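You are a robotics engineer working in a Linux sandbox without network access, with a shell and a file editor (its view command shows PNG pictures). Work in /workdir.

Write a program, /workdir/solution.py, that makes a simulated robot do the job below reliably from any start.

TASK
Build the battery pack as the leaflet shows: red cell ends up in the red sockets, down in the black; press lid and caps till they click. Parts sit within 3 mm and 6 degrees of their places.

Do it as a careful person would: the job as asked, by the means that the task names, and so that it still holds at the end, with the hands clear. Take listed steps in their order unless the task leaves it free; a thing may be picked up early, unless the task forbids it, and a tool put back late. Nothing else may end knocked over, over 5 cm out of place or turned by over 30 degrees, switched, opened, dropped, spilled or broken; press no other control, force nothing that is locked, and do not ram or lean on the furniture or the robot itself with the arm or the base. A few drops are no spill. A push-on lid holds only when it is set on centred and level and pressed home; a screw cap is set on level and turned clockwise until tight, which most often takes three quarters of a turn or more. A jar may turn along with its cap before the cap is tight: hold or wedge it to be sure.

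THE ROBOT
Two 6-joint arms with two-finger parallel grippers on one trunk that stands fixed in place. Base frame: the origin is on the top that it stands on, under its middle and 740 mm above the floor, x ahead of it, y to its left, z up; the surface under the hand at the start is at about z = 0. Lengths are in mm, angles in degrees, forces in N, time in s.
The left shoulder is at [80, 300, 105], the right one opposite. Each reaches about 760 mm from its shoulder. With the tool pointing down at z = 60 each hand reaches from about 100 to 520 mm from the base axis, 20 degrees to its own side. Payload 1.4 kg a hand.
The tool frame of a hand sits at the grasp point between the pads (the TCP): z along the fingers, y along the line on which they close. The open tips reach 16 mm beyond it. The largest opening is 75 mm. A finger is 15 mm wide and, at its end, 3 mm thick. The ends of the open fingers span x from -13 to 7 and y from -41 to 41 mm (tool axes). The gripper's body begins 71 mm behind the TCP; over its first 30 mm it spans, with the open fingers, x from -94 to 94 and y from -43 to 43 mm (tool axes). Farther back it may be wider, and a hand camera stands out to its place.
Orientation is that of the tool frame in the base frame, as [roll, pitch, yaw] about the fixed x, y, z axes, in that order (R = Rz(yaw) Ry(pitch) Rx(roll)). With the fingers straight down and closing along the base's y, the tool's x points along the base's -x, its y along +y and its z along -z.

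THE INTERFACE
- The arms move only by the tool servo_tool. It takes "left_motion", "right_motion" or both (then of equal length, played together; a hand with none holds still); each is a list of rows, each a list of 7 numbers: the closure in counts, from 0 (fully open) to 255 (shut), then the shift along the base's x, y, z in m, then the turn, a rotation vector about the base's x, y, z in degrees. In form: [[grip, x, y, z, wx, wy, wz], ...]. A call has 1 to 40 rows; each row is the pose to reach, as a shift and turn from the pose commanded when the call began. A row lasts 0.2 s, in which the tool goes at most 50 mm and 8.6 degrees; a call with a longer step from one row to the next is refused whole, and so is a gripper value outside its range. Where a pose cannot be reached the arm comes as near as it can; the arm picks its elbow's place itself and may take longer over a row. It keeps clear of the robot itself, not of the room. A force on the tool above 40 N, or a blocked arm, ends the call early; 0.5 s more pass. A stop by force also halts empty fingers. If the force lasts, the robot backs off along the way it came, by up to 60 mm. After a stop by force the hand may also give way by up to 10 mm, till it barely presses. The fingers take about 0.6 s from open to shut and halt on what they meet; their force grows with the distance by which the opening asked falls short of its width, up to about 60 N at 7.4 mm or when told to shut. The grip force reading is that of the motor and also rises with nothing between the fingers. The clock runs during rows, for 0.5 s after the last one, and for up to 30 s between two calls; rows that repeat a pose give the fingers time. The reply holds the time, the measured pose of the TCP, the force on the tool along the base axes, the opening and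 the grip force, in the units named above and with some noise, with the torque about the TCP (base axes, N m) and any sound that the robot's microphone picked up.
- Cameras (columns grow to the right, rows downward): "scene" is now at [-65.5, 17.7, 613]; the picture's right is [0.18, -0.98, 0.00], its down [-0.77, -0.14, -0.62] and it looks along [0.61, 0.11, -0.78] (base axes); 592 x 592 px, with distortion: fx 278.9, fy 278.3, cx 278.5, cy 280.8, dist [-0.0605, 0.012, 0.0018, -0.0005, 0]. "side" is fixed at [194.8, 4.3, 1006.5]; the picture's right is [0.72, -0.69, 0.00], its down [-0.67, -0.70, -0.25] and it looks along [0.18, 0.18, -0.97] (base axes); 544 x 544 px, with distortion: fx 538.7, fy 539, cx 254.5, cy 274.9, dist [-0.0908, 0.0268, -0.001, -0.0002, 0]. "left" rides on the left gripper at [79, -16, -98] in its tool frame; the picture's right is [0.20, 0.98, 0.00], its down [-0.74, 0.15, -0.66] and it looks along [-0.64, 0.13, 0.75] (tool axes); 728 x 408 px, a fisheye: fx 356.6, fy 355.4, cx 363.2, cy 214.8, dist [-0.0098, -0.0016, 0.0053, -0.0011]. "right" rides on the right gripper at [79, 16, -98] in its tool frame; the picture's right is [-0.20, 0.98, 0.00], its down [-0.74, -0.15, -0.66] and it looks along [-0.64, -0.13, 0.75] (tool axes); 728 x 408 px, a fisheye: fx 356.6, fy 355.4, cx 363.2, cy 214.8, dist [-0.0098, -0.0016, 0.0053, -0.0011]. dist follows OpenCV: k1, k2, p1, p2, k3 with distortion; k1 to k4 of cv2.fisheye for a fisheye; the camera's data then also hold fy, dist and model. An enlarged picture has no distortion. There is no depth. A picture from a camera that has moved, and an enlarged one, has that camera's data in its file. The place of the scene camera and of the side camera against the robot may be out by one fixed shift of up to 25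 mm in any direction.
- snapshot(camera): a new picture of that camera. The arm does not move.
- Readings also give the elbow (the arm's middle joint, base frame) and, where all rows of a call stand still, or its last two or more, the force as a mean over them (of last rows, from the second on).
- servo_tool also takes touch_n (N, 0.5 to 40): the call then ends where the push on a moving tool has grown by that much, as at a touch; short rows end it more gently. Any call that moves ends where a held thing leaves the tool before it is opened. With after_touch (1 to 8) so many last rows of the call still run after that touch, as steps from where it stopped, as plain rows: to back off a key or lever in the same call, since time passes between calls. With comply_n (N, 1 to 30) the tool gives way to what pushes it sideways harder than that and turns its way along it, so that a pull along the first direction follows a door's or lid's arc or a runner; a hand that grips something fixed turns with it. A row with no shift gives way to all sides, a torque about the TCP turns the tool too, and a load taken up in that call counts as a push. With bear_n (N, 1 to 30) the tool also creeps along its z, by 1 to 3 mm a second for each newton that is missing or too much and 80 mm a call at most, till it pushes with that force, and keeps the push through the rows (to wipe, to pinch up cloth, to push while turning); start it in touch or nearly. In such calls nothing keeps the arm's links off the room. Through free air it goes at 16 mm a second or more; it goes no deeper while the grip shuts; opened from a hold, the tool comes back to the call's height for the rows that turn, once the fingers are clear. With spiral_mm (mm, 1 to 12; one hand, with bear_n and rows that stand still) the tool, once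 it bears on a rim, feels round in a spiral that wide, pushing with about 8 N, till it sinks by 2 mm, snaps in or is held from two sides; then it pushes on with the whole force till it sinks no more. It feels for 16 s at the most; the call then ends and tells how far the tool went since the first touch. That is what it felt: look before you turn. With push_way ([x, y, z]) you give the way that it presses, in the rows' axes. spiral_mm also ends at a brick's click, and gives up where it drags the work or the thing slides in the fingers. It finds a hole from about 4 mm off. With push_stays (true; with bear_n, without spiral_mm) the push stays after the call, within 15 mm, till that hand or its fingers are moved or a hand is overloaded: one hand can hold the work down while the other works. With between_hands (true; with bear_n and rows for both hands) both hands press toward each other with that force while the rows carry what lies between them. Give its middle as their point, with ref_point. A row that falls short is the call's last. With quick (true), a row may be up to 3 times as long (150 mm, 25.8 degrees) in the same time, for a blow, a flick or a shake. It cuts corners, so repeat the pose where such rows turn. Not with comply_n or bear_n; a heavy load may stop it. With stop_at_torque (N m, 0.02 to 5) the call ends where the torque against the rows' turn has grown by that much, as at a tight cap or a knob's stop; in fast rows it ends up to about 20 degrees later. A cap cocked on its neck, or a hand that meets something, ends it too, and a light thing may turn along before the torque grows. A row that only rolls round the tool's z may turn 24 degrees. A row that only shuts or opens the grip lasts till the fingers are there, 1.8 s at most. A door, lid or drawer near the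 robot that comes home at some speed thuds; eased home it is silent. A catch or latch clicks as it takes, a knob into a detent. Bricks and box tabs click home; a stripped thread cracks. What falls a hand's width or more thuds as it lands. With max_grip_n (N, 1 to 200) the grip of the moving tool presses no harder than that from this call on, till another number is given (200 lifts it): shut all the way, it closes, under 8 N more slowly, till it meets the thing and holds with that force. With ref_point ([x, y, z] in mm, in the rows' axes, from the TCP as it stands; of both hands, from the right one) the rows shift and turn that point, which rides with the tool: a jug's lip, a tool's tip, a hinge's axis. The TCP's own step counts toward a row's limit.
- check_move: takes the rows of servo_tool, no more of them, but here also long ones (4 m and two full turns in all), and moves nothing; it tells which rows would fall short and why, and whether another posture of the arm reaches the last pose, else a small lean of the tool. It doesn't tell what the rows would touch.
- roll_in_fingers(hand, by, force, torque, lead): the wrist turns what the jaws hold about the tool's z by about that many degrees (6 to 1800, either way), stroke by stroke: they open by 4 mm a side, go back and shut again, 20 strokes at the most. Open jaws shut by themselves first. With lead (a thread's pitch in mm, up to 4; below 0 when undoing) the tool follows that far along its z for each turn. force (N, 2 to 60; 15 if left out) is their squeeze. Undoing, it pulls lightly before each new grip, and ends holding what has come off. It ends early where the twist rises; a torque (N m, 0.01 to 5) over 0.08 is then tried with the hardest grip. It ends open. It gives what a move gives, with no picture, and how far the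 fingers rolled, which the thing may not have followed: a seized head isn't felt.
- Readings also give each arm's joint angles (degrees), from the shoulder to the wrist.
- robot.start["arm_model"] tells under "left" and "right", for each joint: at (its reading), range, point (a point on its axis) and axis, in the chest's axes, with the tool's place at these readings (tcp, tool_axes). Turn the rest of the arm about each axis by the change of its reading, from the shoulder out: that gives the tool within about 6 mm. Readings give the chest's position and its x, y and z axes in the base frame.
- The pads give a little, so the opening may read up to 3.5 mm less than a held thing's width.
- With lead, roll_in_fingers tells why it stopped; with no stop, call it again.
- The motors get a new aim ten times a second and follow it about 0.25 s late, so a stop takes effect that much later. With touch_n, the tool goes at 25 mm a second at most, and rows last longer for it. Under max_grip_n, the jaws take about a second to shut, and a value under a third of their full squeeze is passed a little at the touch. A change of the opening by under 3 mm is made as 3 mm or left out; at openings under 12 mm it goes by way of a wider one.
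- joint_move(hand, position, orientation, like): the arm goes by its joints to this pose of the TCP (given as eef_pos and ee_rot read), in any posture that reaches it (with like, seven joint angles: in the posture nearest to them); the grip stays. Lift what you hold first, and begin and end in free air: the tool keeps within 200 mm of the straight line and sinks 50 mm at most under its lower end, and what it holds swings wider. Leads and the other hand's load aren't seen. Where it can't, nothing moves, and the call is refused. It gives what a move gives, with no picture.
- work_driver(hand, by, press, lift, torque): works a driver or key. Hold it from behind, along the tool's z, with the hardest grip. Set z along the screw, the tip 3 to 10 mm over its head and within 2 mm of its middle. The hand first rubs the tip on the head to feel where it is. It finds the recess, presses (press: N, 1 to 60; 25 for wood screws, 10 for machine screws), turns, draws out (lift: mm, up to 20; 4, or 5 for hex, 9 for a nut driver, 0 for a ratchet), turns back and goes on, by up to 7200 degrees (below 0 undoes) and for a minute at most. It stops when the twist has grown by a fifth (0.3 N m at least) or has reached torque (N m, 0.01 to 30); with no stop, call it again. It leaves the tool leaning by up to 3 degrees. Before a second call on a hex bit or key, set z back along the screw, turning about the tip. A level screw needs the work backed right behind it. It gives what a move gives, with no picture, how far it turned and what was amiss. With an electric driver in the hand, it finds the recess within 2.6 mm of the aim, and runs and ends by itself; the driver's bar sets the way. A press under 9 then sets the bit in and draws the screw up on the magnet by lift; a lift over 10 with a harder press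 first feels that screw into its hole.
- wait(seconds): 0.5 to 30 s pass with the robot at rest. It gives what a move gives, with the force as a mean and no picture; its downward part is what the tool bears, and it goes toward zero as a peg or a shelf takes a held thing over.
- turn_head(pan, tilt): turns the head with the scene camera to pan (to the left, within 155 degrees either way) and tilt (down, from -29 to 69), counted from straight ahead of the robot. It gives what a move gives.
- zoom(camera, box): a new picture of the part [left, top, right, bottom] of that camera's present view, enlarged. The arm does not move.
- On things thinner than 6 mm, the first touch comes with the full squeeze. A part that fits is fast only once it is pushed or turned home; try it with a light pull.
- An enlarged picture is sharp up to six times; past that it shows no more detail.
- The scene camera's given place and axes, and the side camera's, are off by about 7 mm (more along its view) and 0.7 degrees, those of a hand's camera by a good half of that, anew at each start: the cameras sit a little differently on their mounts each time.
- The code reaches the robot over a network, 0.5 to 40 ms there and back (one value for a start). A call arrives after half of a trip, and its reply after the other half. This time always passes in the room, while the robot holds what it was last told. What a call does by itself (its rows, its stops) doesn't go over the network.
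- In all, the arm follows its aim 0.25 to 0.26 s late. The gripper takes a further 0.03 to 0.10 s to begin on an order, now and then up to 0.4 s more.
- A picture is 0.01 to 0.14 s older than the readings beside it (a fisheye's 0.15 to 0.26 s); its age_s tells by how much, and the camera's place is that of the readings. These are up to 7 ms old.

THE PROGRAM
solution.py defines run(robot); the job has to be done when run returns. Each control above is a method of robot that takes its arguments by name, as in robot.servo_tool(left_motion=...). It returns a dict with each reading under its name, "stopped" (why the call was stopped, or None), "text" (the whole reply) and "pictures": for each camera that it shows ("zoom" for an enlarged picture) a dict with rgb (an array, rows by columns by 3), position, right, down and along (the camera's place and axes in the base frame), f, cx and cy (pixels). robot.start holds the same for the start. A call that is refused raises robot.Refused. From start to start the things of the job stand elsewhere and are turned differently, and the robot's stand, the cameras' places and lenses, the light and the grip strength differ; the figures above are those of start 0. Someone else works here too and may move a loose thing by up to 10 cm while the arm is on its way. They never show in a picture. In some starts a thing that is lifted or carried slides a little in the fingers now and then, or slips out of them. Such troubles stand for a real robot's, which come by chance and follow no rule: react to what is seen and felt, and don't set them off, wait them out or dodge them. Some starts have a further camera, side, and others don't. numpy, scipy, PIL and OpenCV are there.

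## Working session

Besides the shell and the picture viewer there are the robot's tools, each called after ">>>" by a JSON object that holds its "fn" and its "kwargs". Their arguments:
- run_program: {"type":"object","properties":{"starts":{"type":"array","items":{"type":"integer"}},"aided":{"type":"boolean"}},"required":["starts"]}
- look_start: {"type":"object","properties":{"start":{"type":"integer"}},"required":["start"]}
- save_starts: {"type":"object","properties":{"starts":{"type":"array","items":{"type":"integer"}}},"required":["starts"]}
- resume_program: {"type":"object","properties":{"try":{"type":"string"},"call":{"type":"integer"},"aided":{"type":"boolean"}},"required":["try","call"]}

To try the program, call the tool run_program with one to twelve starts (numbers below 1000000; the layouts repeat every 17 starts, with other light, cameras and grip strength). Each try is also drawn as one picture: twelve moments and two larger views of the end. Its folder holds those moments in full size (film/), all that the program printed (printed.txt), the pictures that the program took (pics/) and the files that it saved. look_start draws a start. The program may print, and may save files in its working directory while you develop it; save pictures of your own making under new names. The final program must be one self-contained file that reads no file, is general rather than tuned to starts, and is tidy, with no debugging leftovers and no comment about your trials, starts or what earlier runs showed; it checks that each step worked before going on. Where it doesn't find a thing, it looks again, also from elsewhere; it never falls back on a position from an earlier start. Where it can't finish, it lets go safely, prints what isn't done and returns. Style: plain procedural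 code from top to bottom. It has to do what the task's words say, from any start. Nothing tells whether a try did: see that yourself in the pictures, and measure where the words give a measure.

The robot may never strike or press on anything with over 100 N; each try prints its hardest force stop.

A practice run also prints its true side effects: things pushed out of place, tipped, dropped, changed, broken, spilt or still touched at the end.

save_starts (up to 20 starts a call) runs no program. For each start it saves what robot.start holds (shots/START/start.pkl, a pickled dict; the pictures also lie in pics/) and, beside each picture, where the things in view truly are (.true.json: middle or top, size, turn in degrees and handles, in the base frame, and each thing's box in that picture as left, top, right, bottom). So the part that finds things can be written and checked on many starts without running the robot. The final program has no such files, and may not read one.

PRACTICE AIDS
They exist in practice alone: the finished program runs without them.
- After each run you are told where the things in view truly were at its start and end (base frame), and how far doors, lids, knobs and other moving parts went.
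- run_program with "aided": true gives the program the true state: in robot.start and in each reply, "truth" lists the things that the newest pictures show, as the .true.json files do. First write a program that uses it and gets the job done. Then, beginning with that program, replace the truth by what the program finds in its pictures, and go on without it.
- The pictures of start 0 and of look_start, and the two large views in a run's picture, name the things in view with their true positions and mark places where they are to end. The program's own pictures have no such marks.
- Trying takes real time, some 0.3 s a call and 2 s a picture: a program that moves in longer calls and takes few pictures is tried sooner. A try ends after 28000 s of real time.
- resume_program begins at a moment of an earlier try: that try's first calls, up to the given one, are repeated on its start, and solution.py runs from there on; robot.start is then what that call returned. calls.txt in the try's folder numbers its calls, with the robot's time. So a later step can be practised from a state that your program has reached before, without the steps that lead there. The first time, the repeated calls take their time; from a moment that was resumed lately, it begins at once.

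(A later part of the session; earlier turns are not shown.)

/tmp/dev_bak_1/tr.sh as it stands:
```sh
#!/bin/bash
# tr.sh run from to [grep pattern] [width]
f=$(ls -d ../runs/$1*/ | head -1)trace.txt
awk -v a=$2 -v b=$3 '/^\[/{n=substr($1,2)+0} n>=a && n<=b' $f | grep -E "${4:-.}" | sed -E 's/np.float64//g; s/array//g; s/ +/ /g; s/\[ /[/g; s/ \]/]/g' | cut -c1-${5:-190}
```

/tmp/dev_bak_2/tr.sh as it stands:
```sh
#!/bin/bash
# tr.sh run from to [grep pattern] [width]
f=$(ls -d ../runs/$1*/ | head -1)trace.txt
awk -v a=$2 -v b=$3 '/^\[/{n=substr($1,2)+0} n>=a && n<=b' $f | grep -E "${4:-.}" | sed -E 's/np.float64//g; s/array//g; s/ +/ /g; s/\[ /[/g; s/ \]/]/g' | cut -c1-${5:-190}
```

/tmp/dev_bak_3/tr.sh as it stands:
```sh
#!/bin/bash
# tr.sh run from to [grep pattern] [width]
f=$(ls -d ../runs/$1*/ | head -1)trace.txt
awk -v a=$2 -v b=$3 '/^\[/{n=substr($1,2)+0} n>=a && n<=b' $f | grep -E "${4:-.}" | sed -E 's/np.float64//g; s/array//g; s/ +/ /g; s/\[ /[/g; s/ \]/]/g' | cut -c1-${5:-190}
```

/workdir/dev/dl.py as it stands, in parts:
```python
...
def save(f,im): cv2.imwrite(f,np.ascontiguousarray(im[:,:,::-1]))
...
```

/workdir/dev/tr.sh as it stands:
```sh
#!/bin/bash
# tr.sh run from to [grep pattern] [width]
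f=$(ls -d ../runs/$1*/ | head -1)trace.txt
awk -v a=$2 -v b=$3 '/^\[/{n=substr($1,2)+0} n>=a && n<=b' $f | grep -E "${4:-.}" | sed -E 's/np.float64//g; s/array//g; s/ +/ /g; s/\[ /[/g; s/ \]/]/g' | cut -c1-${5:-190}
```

View /tmp/a.png

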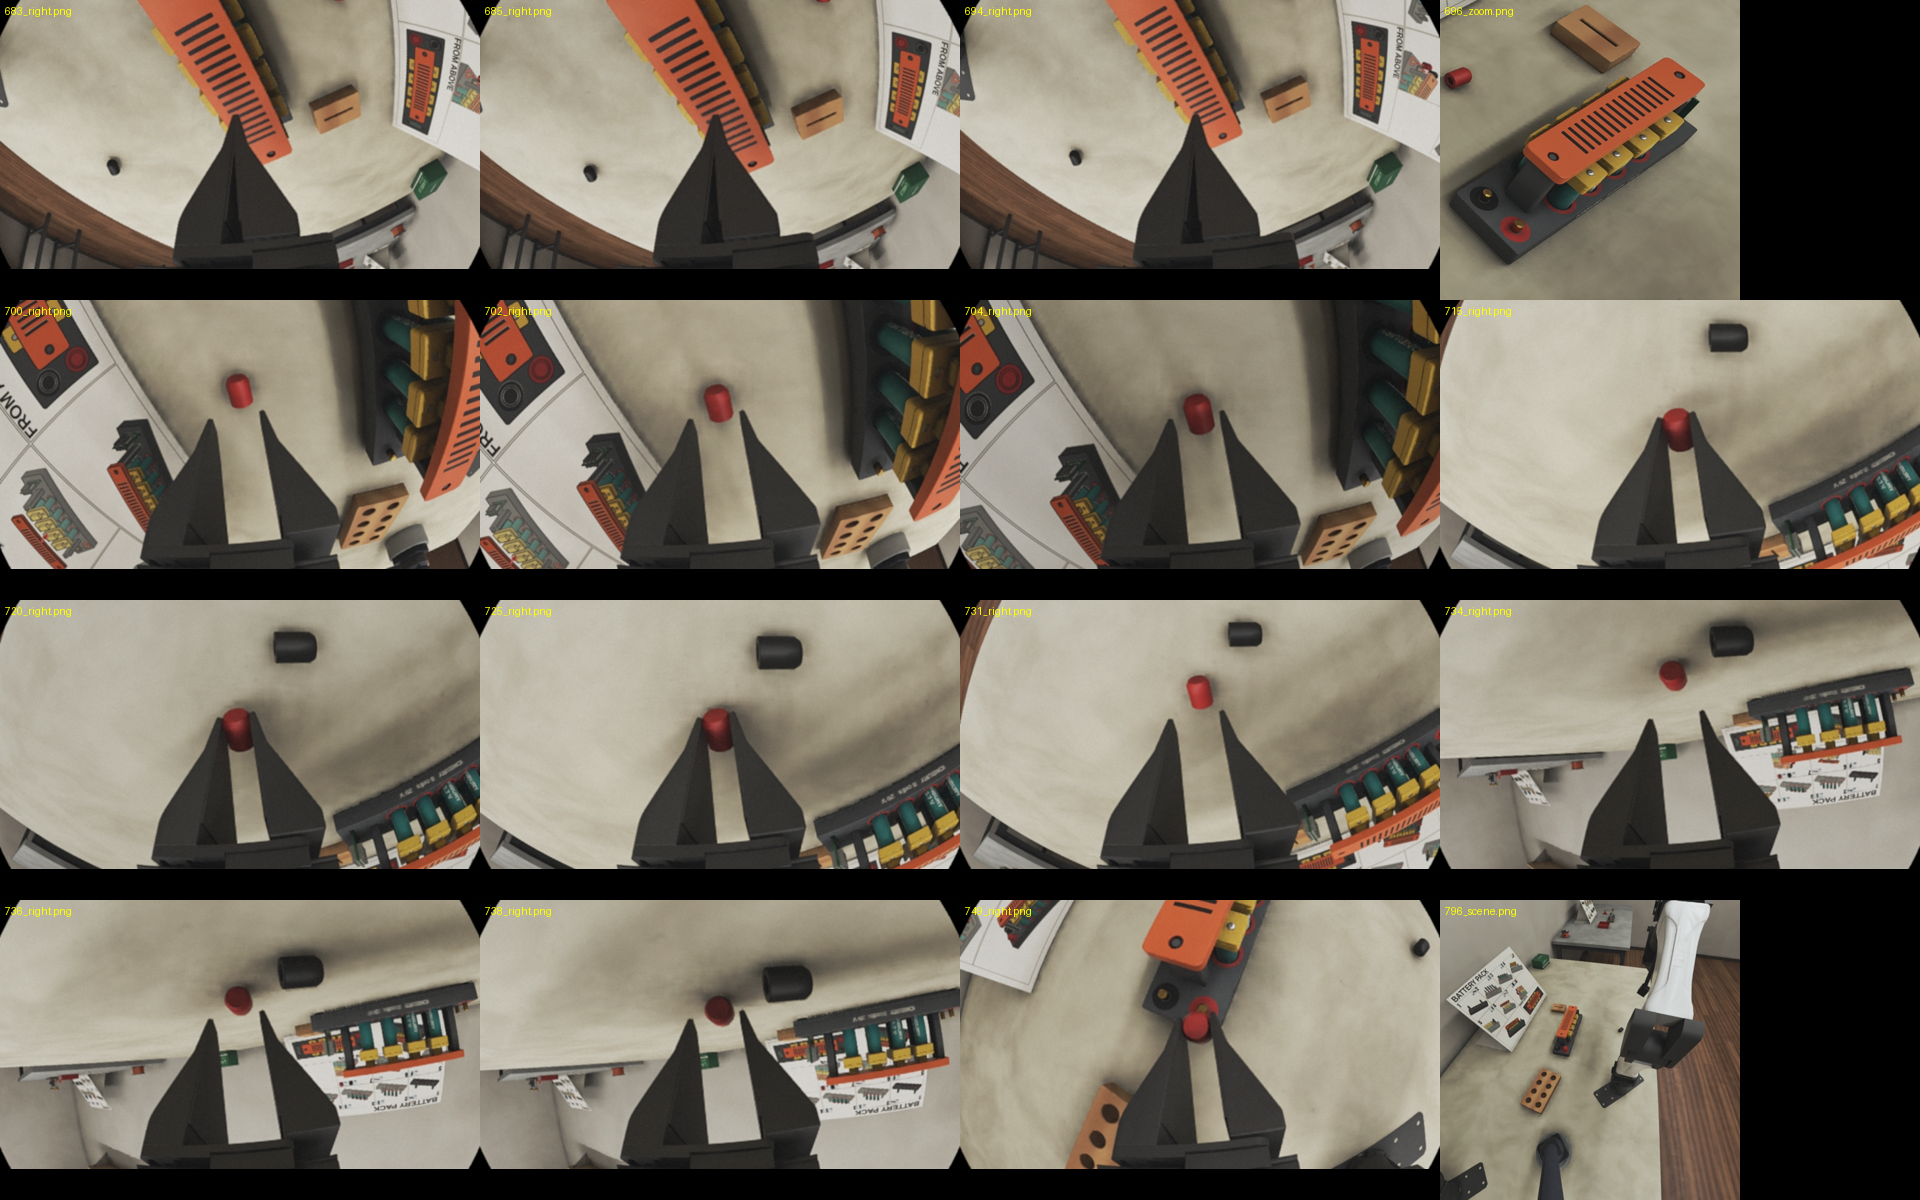

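```bash
cd /workdir/dev; ./tr.sh 034_start402 715 760 'MOVE|plan ' 200; ./tr.sh 034_start419 730 790 'MOVE|plan ' 200;  ./tr.sh 034_start410 300 400 'MOVE|plan ' 200; ./tr.sh 034_start427 200 420 'MOVE|plan ' 200
```

```text
[717] plan black_cap rounds 305 moves 1 cost 5.1 [3.1, 2.0]
[717] MOVE right black_cap None [258.81 -489.23 8.92] -> black cap at (-107, 18) [314.33 -182.13 37.06] tilt 49 40 grasp [8.03 0. 12.58]
[730] plan black_cap rounds 577 moves 1 cost 1.8 [0.0, 1.8]
[730] MOVE right black_cap right [257.71 -489.37 19.51] -> black cap at (-107, 18) [314.32 -182.12 37.06] tilt 129 40 grasp [7.58 -0. 11.99]
[755] MOVE press black_cap
[735] plan black_cap rounds 305 moves 1 cost 5.2 [3.2, 2.0]
[735] MOVE right black_cap None [268.03 -485.65 8.89] -> black cap at (-107, 18) [318.33 -177.57 37.02] tilt 49 40 grasp [8.03 0. 12.58]
[751] plan black_cap rounds 577 moves 1 cost 1.8 [0.0, 1.8]
[751] MOVE right black_cap right [271.07 -486.03 21.5] -> black cap at (-107, 18) [318.32 -177.56 37.01] tilt 129 40 grasp [8.2 -0. 11.7]
[774] MOVE press black_cap
[322] plan cell rounds 335 moves 2 cost 21.8 [5.8, 2.6, 2.3, 6.1]
[322] MOVE left cell 3 None [769.57 372.09 37.] -> None [135. -105. 9.05] tilt 70 20 grasp [11.75 0. -31.28]
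[337] plan cell rounds 504 moves 2 cost 15.1 [0.0, 1.7, 2.3, 6.1]
[337] MOVE left cell 3 left [767.45 372.96 62.24] -> None [135. -105. 9.05] tilt 70 20 grasp [12.64 0.01 -32.12]
[357] plan cell rounds 625 moves 1 cost 7.9 [1.9, 6.1]
[357] MOVE right cell 3 None [134.95 -105.56 8.78] -> cell at (-51, -18) [335.4 218.67 39.54] tilt 30 60 grasp [-10.83 0. 29.25]
[374] plan cell rounds 1009 moves 1 cost 5.9 [0.0, 5.9]
[374] MOVE right cell 3 right [134.97 -105.41 20.66] -> cell at (-51, -18) [335.54 218.56 39.54] tilt 31 60 grasp [-10.07 -0.01 29.33]
[219] plan cell rounds 4 moves 1 cost 2.2 [1.0, 1.1]
[219] MOVE left cell 5 None [344.13 450.91 32.6] -> cell at (51, -18) [411.24 286.66 39.59] tilt 10 10 grasp [1.74 0. 32.85]
[234] plan cell rounds 504 moves 1 cost 1.2 [0.0, 1.2]
[234] MOVE left cell 5 left [343.81 450.94 44.35] -> cell at (51, -18) [411.22 286.69 39.59] tilt 10 10 grasp [2.06 0. 33.89]
[257] plan cell rounds 136 moves 1 cost 2.2 [1.0, 1.2]
[257] MOVE left cell 3 None [514.95 349.46 32.4] -> cell at (17, -18) [385.47 264.46 39.61] tilt 20 20 grasp [-3.42 0. 32.4]
[270] plan cell rounds 504 moves 1 cost 1.2 [0.0, 1.2]
[270] MOVE left cell 3 left [516.11 349.61 44.48] -> cell at (17, -18) [385.5 264.44 39.6] tilt 20 20 grasp [-2.52 -0.01 33.21]
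[293] plan cell rounds 409 moves 1 cost 12.0 [3.6, 8.4]
[293] MOVE left cell 7 None [690.47 520.06 32.32] -> cell at (-17, -18) [359.82 242.13 39.61] tilt 60 60 grasp [-10.83 0. 33.25]
[308] plan cell rounds 504 moves 1 cost 7.4 [0.0, 7.4]
[308] MOVE left cell 7 left [690.2 518.04 39.74] -> cell at (-17, -18) [359.83 242.11 39.61] tilt 59 60 grasp [-10.55 -0.02 33.9]
[332] plan cell rounds 335 moves 2 cost 21.5 [5.5, 2.6, 2.3, 6.0]
[332] MOVE left cell 2 None [767.81 376.52 36.97] -> None [135. -105. 9.05] tilt 70 20 grasp [11.75 0. -31.28]
[346] plan cell rounds 504 moves 2 cost 15.2 [0.0, 1.8, 2.3, 6.0]
[346] MOVE left cell 2 left [765.67 376.86 63.09] -> None [135. -105. 9.05] tilt 69 20 grasp [11.69 0.06 -33.02]
[366] plan cell rounds 625 moves 1 cost 8.0 [1.9, 6.0]
[366] MOVE right cell 2 None [134.86 -104.19 8.79] -> cell at (-51, -18) [333.18 219.67 39.61] tilt 30 60 grasp [-10.83 0. 29.25]
[382] plan cell rounds 1009 moves 1 cost 5.9 [0.0, 5.9]
[382] MOVE right cell 2 right [134.85 -104.34 20.81] -> cell at (-51, -18) [333.52 219.4 39.61] tilt 31 60 grasp [-11.89 -0.07 29.77]
[411] plan bridge rounds 16 moves 1 cost 2.2 [0.9, 1.3]
[411] MOVE left bridge 2 None [212.72 106.87 0.54] -> bridge at (51, 0) [398.87 299.65 63.07] tilt 20 20 grasp [0. 3.42 32.1]
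```

```bash
cd /workdir/dev; cat p6_find.py; grep -n "black_cap" ../runs/034_start402/trace.txt | head -20 | cut -c1-200
```

```text
# ---------------------------------------------------------------- finding things anywhere in a picture

KIT = dict(leaflet=1, holder=1, rack=1, lid=1, stand=1, cell=8, bridge=4, board=1, red_cap=1, black_cap=1)
MAIN_PAINT = dict(leaflet="white", holder="grey", rack="wood", lid="orange", stand="wood", cell="teal",
                  bridge="yellow", board="green", red_cap="red", black_cap="black")
GRID = dict(leaflet=25, holder=10, rack=8, lid=7, stand=6, cell=3.5, bridge=4.5, board=5, red_cap=3.5, black_cap=3.5)
UP, OVER, SIDE, END = np.eye(4), turn(EX, 180), turn(EY, 90), turn(EX, 90)
LYING = dict(leaflet=[(UP, 360)], holder=[(UP, 360)], rack=[(UP, 180)], stand=[(UP, 180)], board=[(SIDE, 360), (OVER, 180)],
             lid=[(UP, 180), (OVER, 180), (END, 360)], cell=[(UP, 0), (OVER, 0), (SIDE, 360)],
             bridge=[(UP, 180), (OVER, 180), (SIDE, 360), (END, 360)],
             red_cap=[(SIDE, 360), (UP, 0), (OVER, 0)], black_cap=[(SIDE, 360), (UP, 0), (OVER, 0)])
FIXTURES = ("leaflet", "holder", "rack", "stand")
WALL_BEHIND, STAND_FLOOR = 225.0, 6.0
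BARE = np.zeros((130, 200), bool)
GHOSTS = []


def with_riders(kind, T):
    """A lost thing at a pose, and all that was seated on it."""
    return [(SHAPES[kind], T)] + [(SHAPES[thing["kind"]], T @ thing["T"]) for thing in ASIDE if thing["on"] == kind]


def skin_of(kind):
    """Points spread evenly over a thing, with their normals and paints."""
    form = SHAPES[kind]
    found, up = [], shift(0, 0, 1e5)
    size = np.ptp(form["points"], axis=0)
    spacing = np.sqrt(2 * size @ np.roll(size, 1) / 500)
    for way in np.vstack([np.eye(3), -np.eye(3)]):
        u, v = np.roll(way, 1), np.roll(way, 2)
        a, b = np.mgrid[-form["radius"]:form["radius"]:spacing, -form["radius"]:form["radius"]:spacing].reshape(2, -1, 1)
        eye = apply(up, form["middle"] + 2e4 * way)
        d = unit(a * u + b * v - 2e4 * way)
        depth, paint, body, normal = cast(with_riders(kind, up), eye, d)
        found.append(np.c_[apply(inv(up), eye + d * depth[:, None]), normal, paint][(body >= 0) & (normal @ way > 0.7)])
    found = np.random.default_rng(0).permutation(np.vstack(found))
    return dict(points=found[:, :3], normals=found[:, 3:6], paints=found[:, 6].astype(int), area=spacing ** 2)


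SKINS = {kind: skin_of(kind) for kind in SHAPES}


def resting(kind, R):
    """The pose in which a thing, turned so, rests on the bench with its middle over the origin."""
    if kind in ("leaflet", "holder"):
        return R
    middle = apply(R, SHAPES[kind]["middle"])
    return shift(-middle[0], -middle[1], -apply(R, SHAPES[kind]["points"])[:, 2].min()) @ R


def lacking(kind):
    return KIT[kind] - sum(thing["kind"] == kind for thing in THINGS + ASIDE)


def bench_cells(points):
    return tuple(np.clip((points[..., :2] + [250, 1000]) // 10, 0, np.array(BARE.shape) - 1).astype(int).T)


def within_work(points):
    """Within reach of an arm, and not behind the wall."""
    ok = np.hypot(points[..., 0] - 60, np.abs(points[..., 1]) - 300) < 880
    if named("leaflet"):
        ok &= apply(inv(place_of(named("leaflet"))), points)[..., 0] > -WALL_BEHIND
    return ok


def bench_room(points):
    """How far points lie inside the edge of the bench, as far as it has been seen."""
    cells = np.argwhere(BARE) * 10.0 + [-245, -995]
    if len(cells) < 500:
        return np.full(len(points), 1e3)
    sides = ConvexHull(cells).equations
    return -(points[:, :2] @ sides[:, :2].T + sides[:, 2]).max(1)


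def votes_of(pic):
    """For a thinned picture: how far each pixel speaks for each paint (-1 to 1; 0 where it is hidden or explained)."""
    C, scene, step = eye_of(pic), whole_scene(), pic["step"]
    colours = pic["colours"][::step, ::step]
    h, w = colours.shape[:2]
    px = np.mgrid[:h, :w][::-1].reshape(2, -1).T * step
    d = rays(pic, px) @ C[:3, :3].T
    ground = on_level(pic, C, px, 0)
    useful = in_picture(pic, px, 2) & (within_work(ground) | within_work(on_level(pic, C, px, min(260, C[2, 3] / 2))))
    body = np.full(h * w, len(scene))
    body[useful] = cast(scene, C[:3, 3], d[useful])[2]
    body = body.reshape(h, w)
    z = np.linalg.norm((colours[:, :, None] - COLOURS[:, :3]) / COLOURS[:, 3:], axis=-1)
    plain = z[..., [PAINT[p] for p in ("table", "grey", "black", "red", "teal", "yellow", "orange", "green", "wood")]]
    votes = np.clip(np.minimum(np.minimum(4 - z, z[..., :1] - z), plain.min(-1, keepdims=True) + 2 - z), -1, 1)
    votes = np.maximum(votes, np.where(z[..., :1] > 5, -0.4, -1))
    known = cv2.dilate((body >= len(THINGS)).astype(np.uint8), np.ones((5, 5), np.uint8)) > 0
    for number, thing in enumerate(THINGS):
        if np.any(body == number):
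            own = np.unique(SKINS[thing["kind"]]["paints"])
            own = own[own != PAINT["any"]]
            near = cv2.dilate((body == number).astype(np.uint8), np.ones((5, 5), np.uint8)) > 0
            known |= near & ((votes[..., own].max(-1) > -0.3) | (thing["kind"] == "leaflet"))
    votes[known] = 0
    votes[..., PAINT["any"]] = 0
    bare = ((body < 0) & (z[..., 0] < 2.5)).astype(np.uint8)
    return dict(votes=votes, known=known, ground=ground, px=px, bare=cv2.erode(bare, np.ones((3, 3), np.uint8)) > 0)


def note_bare(votes):
    """Adds to the map of the bare bench what a picture shows of it."""
    _, labels, sizes, _ = cv2.connectedComponentsWithStats(cv2.dilate(votes["bare"].astype(np.uint8), np.ones((3, 3), np.uint8)))
    large = np.isin(labels, 1 + np.flatnonzero(sizes[1:, 4] > 0.15 * sizes[1:, 4].max(initial=0)))
    ground = votes["ground"][(large & votes["bare"]).ravel()]
    BARE[bench_cells(ground[within_work(ground)])] = True


def rate(pic, votes, kind, T, most=150):
    """For many poses: the area that speaks for the thing, that as a share of the area in view, and the share in view."""
    skin, C = SKINS[kind], eye_of(pic)
    k = np.flatnonzero(skin["paints"] != PAINT["any"])
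    area, k = skin["area"] * max(len(k) / most, 1), k[:most]
    M = (inv(C) @ T).astype(np.float32)
    P = skin["points"][k].astype(np.float32) @ M[:, :3, :3].transpose(0, 2, 1) + M[:, None, :3, 3]
    weight = np.maximum(-np.einsum("tij,nj,ti->tn", M[:, :3, :3], skin["normals"][k], unit(M[:, :3, 3]), optimize=True), 0)
    h, w = votes["known"].shape
    u, v = np.moveaxis(np.clip(np.rint(project(pic, P) / pic["step"]), 0, [w - 1, h - 1]).astype(int), -1, 0)
    total, shown = np.sum(weight * votes["votes"][v, u, skin["paints"][k]], 1), np.sum(weight * ~votes["known"][v, u], 1)
    return total * area, total / np.maximum(shown, 1e-6), shown / np.maximum(weight.sum(1), 1e-6)


def flats(x, y, yaw):
    T = np.tile(np.eye(4), (len(x), 1, 1))
    T[:, :3, :3], T[:, 0, 3], T[:, 1, 3] = spin(2, yaw), x, y
    return T


def seeds_of(pic, votes, kind, height):
    """Places on a grid near which the picture shows the main paint of a thing, and nothing known."""
    shown = (votes["votes"][..., PAINT[MAIN_PAINT[kind]]] > 0.5).astype(np.uint8)
    shown = cv2.morphologyEx(shown, cv2.MORPH_OPEN, np.ones((2, 2), np.uint8))
    points = on_level(pic, eye_of(pic), votes["px"][shown.ravel() > 0], height) if shown.any() else np.zeros((0, 3))
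    points = points[within_work(points) & (np.linalg.norm(points - eye_of(pic)[:3, 3], axis=1) < 4 * pic["f"])]
    points = points[(bench_room(points) > -10) | (kind == "leaflet")]
    return np.unique(np.rint(points[:, :2] / GRID[kind]), axis=0) * GRID[kind]


def best_turns(pic, votes, kind, rest, period, seeds):
    """Tries a resting thing at many places, turned every way, and gives the poses that go best with the colours."""
    rng, found = np.random.default_rng(0), []
    pitch = np.clip(np.degrees(1.5 * GRID[kind] / SHAPES[kind]["radius"]), 8, 20)
    seeds, yaws = seeds[rng.permutation(len(seeds))[:900]], np.arange(0, max(period, 1), pitch)
    tried = np.c_[np.repeat(seeds, len(yaws), 0), np.tile(yaws, len(seeds))]
    score = np.concatenate([rate(pic, votes, kind, flats(*part.T) @ rest, 70)[0]
                            for part in np.array_split(tried, len(tried) // 4000 + 1)]) if len(seeds) else np.zeros(1)
    while score.max() > 0 and len(found) < 2 + 2 * KIT[kind]:
        best = tried[score.argmax()]
        score[(np.linalg.norm(tried[:, :2] - best[:2], axis=1) < 3 * GRID[kind]) & (np.abs(wrap(tried[:, 2] - best[2])) < 60)] = 0
        for spread in (0.8, 0.4, 0.2):
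            near = best + spread * rng.normal(size=(40, 3)) * [GRID[kind], GRID[kind], pitch * (period > 0)]
            best = near[np.argsort(-rate(pic, votes, kind, flats(*near.T) @ rest, 400)[0])[:4]].mean(0)
        found.append(flat(*best) @ rest)
    return found


def guesses(pic, votes, kind):
    """The poses, at rest on the bench, on the holder or the rack, or in a hole of either, that the colours speak for."""
    found, form, small = [], SHAPES[kind], kind not in FIXTURES
    blocks = packed(whole_scene()[:len(THINGS)] + [(STANDS, UP)])
    for floor in (0.0, DECK - 1.5) if small else (0.0,):
        for number, (R, period) in enumerate(LYING[kind][2:] if floor and kind == "cell" else LYING[kind]):
            rest = resting(kind, R)
            rest = shift(*-apply(rest, form["middle"])[:2], floor) @ rest
            seeds = seeds_of(pic, votes, kind, DECK if kind == "holder" else apply(rest, form["middle"])[2])
            if floor and len(seeds):
                seeds = seeds[distances(at_height(seeds, 19)[:, None], 0.0, blocks) < -2]
            for T in best_turns(pic, votes, kind, rest, period, seeds):
                inside = distances(at_height(apply(T, [form["middle"]])[:, :2], floor + 6)[None], 0.0, blocks)[0] < -2
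                found += [] if inside else [(T, 1.0 if number == 0 and not floor else 0.7)]
    if kind == "cell" and named("rack"):
        found += [(place_of(named("rack")) @ shift(x, y, 37.5) @ R, 1.5) for x, y in RACK_HOLES for R in (UP, OVER)]
    if kind == "board" and named("stand"):
        found.append((place_of(named("stand")) @ shift(0, 0, STAND_FLOOR), 1.5))
    if kind != "black_cap" and named("holder"):
        found += [(place_of(named("holder")) @ seat["T"], 1.5) for seat in open_seats() if seat["kind"] == kind]
    return found


def rest_spread(kind, T):
    """How well the pose of a thing is known from its resting alone. Hard by another thing it may lean on that."""
    low = apply(T, SKINS[kind]["points"])
    leans = kind not in FIXTURES and any(
        other["on"] is None and other["kind"] not in ("leaflet", "rack")
        and np.min(np.linalg.norm(low[:, None, :2] - apply(other["T"], SKINS[other["kind"]]["points"][:250])[:, :2], axis=-1)) < 3
        for other in THINGS if np.linalg.norm(other["T"][:2, 3] - T[:2, 3]) < 200)
    height, tilt = (2.5, 5.0) if leans else (0.3, 1.0) if kind in ("board", "leaflet") or low[:, 2].min() > 3 else (0.2, 0.25)
    return variances(300, 300, height, tilt, tilt, 100)


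def fit_guess(pic, kind, T):
    """Fits a thing that is only supposed to be at T. Gives its pose and how much of its outline was found."""
    scene, parts, form, C = whole_scene(), with_riders(kind, T), SHAPES[kind], eye_of(pic)
    F = shift(*apply(T, form["middle"]))
    cov = np.minimum(rest_spread(kind, T), variances([0.6 * GRID[kind]] * 3, [np.degrees(0.8 * GRID[kind] / form["radius"])] * 3))
    H = inv(lever(F)) @ eye_slopes(pic)
    cov += H @ BELIEF["cov"] @ H.T * np.outer(*[[0, 0, 1, 1, 1, 0]] * 2)
    seen = fit(pic, C, scene + parts, [len(scene) + i for i in range(len(parts))], F, cov)
    return (T, 0.0) if seen is None or seen["count"] < 10 else (seen["move"] @ T, seen["share"])


def find_in(pic, kinds, in_view=0.6, outline=0.7):
    """Adds the lacking things of these kinds that a picture shows: such a share of each in view, and of its outline found."""
    votes = None
    for kind in kinds:
        if lacking(kind) <= 0:
            continue
        votes = votes or votes_of(pic)
        options = guesses(pic, votes, kind)
        while options and lacking(kind) > 0:
            votes = votes or votes_of(pic)
            poses = np.array([T for T, _ in options])
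            area, share, shown = rate(pic, votes, kind, poses, 400)
            area *= np.array([weight for _, weight in options]) * (share > 0.2) * (shown > in_view)
            if area.max() <= 0:
                break
            middles = poses[:, :3, :3] @ SHAPES[kind]["middle"] + poses[:, :3, 3]
            sights = unit(middles - eye_of(pic)[:3, 3])
            apart = np.linalg.norm(np.cross(sights, middles[area.argmax()] - eye_of(pic)[:3, 3]), axis=1)
            rivals = [i for i in np.argsort(-area)[:12] if apart[i] < 2.5 * GRID[kind] and area[i] > 0.5 * area.max()][:4]
            fitted = [fit_guess(pic, kind, poses[i]) for i in rivals]
            colour = rate(pic, votes, kind, np.array([T for T, _ in fitted]), 400)[1]
            merit = [edges + c + 0.5 * area[i] / area.max() for (_, edges), c, i in zip(fitted, colour, rivals)]
            best = int(np.argmax(merit))
            T, edges = fitted[best]
            trace("guess", kind, T[:3, 3], "area", area[rivals], "edges", np.array([e for _, e in fitted]), "colour", colour, "shown", shown[rivals])
            ghost = any(k == kind and np.linalg.norm(p - T[:3, 3]) < 25 for k, p in GHOSTS)
            if edges > (0.8 if ghost else 0.5 if kind in FIXTURES else outline) and colour[best] > 0.15:
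                adopt(pic, kind, T, poses[rivals[best]])
                votes = None
            options = [option for i, option in enumerate(options) if i not in rivals and area[i] > 0]


def adopt(pic, kind, T, rest):
    """Takes a thing that was fitted at T, resting as in the pose rest, into what is believed."""
    cov = rest_spread(kind, rest)
    thing = add_thing(kind, T, variances([4] * 3, [6] * 3))
    if kind == "holder":
        THINGS.extend(ASIDE)
        ASIDE.clear()
        SKINS[kind] = skin_of(kind)
    seen = examine(pic, thing)
    if seen is None or seen["share"] < 0.4:
        return forget(thing)
    enlist(thing["name"], variances([300] * 3, [100] * 3))
    correct(seen["H"], seen["info"], seen["pull"])
    up = thing["T"][:3, :3] @ rest[2, :3]
    off = np.r_[0, 0, rest[2, 3] - thing["T"][2, 3], np.degrees(np.cross(up, EZ))]
    info = inv(cov) * np.diag([0, 0, 1, 1, 1, 0])
    correct(np.eye(len(BELIEF["cov"]))[BELIEF["rows"][thing["name"]]], info, info @ off)
    thing["sure"] = kind == "leaflet" or (seen["share"] > 0.7 and seen["count"] > 25)
    for other in [t for t in THINGS if t["on"] is None and t["kind"] not in FIXTURES and kind in ("holder", "rack")]:
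        if distances(at_height([other["T"][:2, 3]], 10)[None], 0.0, packed([(SHAPES[kind], thing["T"])]))[0] < 8:
            forget(other)
    for seat in open_seats() if named("holder") else ():
        if seat["kind"] == kind and misfit(thing, place_of(named("holder")) @ seat["T"]) < 1:
            hand_over(thing, "holder")
            thing["seat"] = seat["name"]
    trace("adopt", thing["name"], place_of(thing)[:3, 3], round(seen["share"], 2), round(seen["count"]), thing["seat"])


def misfit(thing, T):
    """How far a thing is from a pose, as a share of what still counts as being there."""
    P, middle, kind = place_of(thing), SHAPES[thing["kind"]]["middle"], thing["kind"]
    distance = np.linalg.norm(apply(P, middle) - apply(T, middle))
    degrees = max(angle(P[:3, 2], T[:3, 2]), (kind not in ROUND) * (90 - abs(90 - angle(P[:3, 0], T[:3, 0]))))
    return max(distance / 5, degrees / 25) if kind in CAPS else max(distance / 3.5, degrees / 7)
74:[7] guess black_cap [  40.13 -468.1     8.69] area [225.63 223.31 196.87] edges [0.56 0.56 0.56] colour [0.95 0.95 0.95] shown [0.66 0.67 0.62]
75:[7] guess black_cap [  43.06 -467.97   10.75] area [107.32] edges [0.23] colour [0.93] shown [0.61]
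137:[13] guess black_cap [  28.65 -473.27    8.8 ] area [355.7  349.76 349.74 335.71] edges [0.32 0.32 0.31 0.32] colour [0.98 0.98 0.94 0.98] shown [0.98 0.99 0.97 0.94]
138:[13] guess black_cap [  22.69 -482.78   11.2 ] area [180.54 180.3  178.64 177.06] edges [0.1  0.12 0.09 0.13] colour [0.95 0.98 0.96 0.97] shown [0.79 0.79 0.79 0.79]
139:[13] guess black_cap [  32.37 -474.93   11.2 ] area [176.91 174.62 168.46] edges [0.13 0.12 0.14] colour [0.94 0.97 0.95] shown [0.77 0.8  0.74]
140:[13] guess black_cap [  21.99 -483.97   10.57] area [158.3] edges [0.07] colour [0.96] shown [0.68]
164:[18] guess black_cap [  29.53 -473.23    8.92] area [333.17 318.66 316.76 256.15] edges [0.38 0.25 0.36 0.31] colour [0.97 0.96 0.91 0.93] shown [0.92 0.89 0.89 0.76]
165:[18] guess black_cap [  23.46 -483.2    11.01] area [164.76 164.45 162.6  159.68] edges [0.12 0.17 0.14 0.14] colour [0.94 0.92 0.93 0.97] shown [0.72 0.72 0.71 0.68]
166:[18] guess black_cap [  33.02 -475.37   10.8 ] area [157.28 148.29] edges [0.17 0.19] colour [0.98 0.96] shown [0.68 0.7 ]
167:[18] guess black_cap [  21.7  -489.15   11.1 ] area [133.61] edges [0.07] colour [0.95] shown [0.61]
168:[18] guess black_cap [  17.62 -340.07   10.99] area [58.64] edges [0.13] colour [0.32] shown [0.39]
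169:[18] guess black_cap [  29.37 -473.42    8.96] area [339.84 327.94 254.72 172.7 ] edges [0.32 0.29 0.3  0.07] colour [0.98 0.92 0.93 0.97] shown [0.95 0.93 0.76 0.74]
170:[18] guess black_cap [  21.42 -484.14    9.19] area [292.97 166.5  165.45 165.12] edges [0.31 0.1  0.12 0.09] colour [0.96 0.96 0.98 1.  ] shown [0.81 0.73 0.71 0.72]
171:[18] guess black_cap [  33.14 -475.27   11.09] area [163.85 162.57 122.54] edges [0.13 0.11 0.17] colour [0.97 0.92 0.87] shown [0.73 0.75 0.77]
172:[18] guess black_cap [  21.82 -482.51   10.85] area [163.03] edges [0.08] colour [0.92] shown [0.71]
174:[18] guess black_cap [-95.25  33.74   9.11] area [139.26 120.04 114.23 101.79] edges [0.61 0.61 0.47 0.19] colour [0.92 0.91 0.92 0.8 ] shown [0.49 0.37 0.39 0.42]
175:[18] adopt black_cap [-90.53  32.14   9.05] 0.51 32 None
250:[37]   again black_cap 0.0 0 (np.float64(0.0), array([0., 0., 0., 0., 0., 0.]))
251:[37]   sight black_cap share 0.00 count 32 surprise 0 spread 4.6 [-0. -0. -0. -0.  0.  0.]
252:[37]   absent? black_cap 0.0 1.0
```

```bash
cd /workdir; tail -75 runs/033_start410/calls.txt | awk '{printf "%s %s %s | ", $1,$2,$4} END{print ""}'; python - <<'E'
from PIL import Image, ImageDraw
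import glob
fs=sorted(glob.glob('/workdir/runs/033_start410/pics/*.png'))
fs=fs[-28:]
W=Image.new('RGB',(1920,1890))
for i,f in enumerate(fs):
    im=Image.open(f).convert('RGB'); im.thumbnail((480,270))
    W.paste(im,((i%4)*480,(i//4)*270)); ImageDraw.Draw(W).text(((i%4)*480+5,(i//4)*270+5),f.split('/')[-1],fill=(255,255,0))
W.save('/tmp/a.png')
E
```

```text
353 681.1 servo_tool | 354 682.2 servo_tool | 355 683.4 servo_tool | 356 685.1 servo_tool | 357 687.6 servo_tool | 358 689.1 servo_tool | 359 698.1 servo_tool | 360 703.6 servo_tool | 361 705.2 servo_tool | 362 705.2 snapshot | 363 707.0 servo_tool | 364 708.1 servo_tool | 365 709.3 servo_tool | 366 710.4 servo_tool | 367 710.4 snapshot | 368 711.8 servo_tool | 369 712.9 servo_tool | 370 714.0 servo_tool | 371 714.1 snapshot | 372 715.5 servo_tool | 373 716.6 servo_tool | 374 717.7 servo_tool | 375 718.9 servo_tool | 376 720.2 servo_tool | 377 720.9 servo_tool | 378 722.6 servo_tool | 379 724.2 servo_tool | 380 724.2 snapshot | 381 727.7 servo_tool | 382 733.3 servo_tool | 383 738.8 servo_tool | 384 743.2 servo_tool | 385 748.8 servo_tool | 386 754.3 servo_tool | 387 759.2 servo_tool | 388 759.3 snapshot | 389 761.0 servo_tool | 390 761.0 snapshot | 391 762.6 servo_tool | 392 762.7 snapshot | 393 764.4 servo_tool | 394 765.5 servo_tool | 395 766.6 servo_tool | 396 768.4 servo_tool | 397 770.9 servo_tool | 398 772.2 servo_tool | 399 778.3 servo_tool | 400 783.8 servo_tool | 401 783.8 snapshot | 402 786.5 servo_tool | 403 787.6 servo_tool | 404 788.8 servo_tool | 405 789.9 servo_tool | 406 789.9 snapshot | 407 792.1 servo_tool | 408 793.2 servo_tool | 409 794.4 servo_tool | 410 795.5 servo_tool | 411 795.5 snapshot | 412 796.4 zoom | 413 797.9 servo_tool | 414 799.0 servo_tool | 415 800.5 servo_tool | 416 802.2 servo_tool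 | 417 803.0 servo_tool | 418 805.1 servo_tool | 419 806.9 servo_tool | 420 806.9 snapshot | 421 821.3 servo_tool | 422 826.9 servo_tool | 423 829.6 servo_tool | 424 829.6 snapshot | 425 840.0 snapshot | 426 850.5 snapshot | 427 859.9 snapshot | 
```

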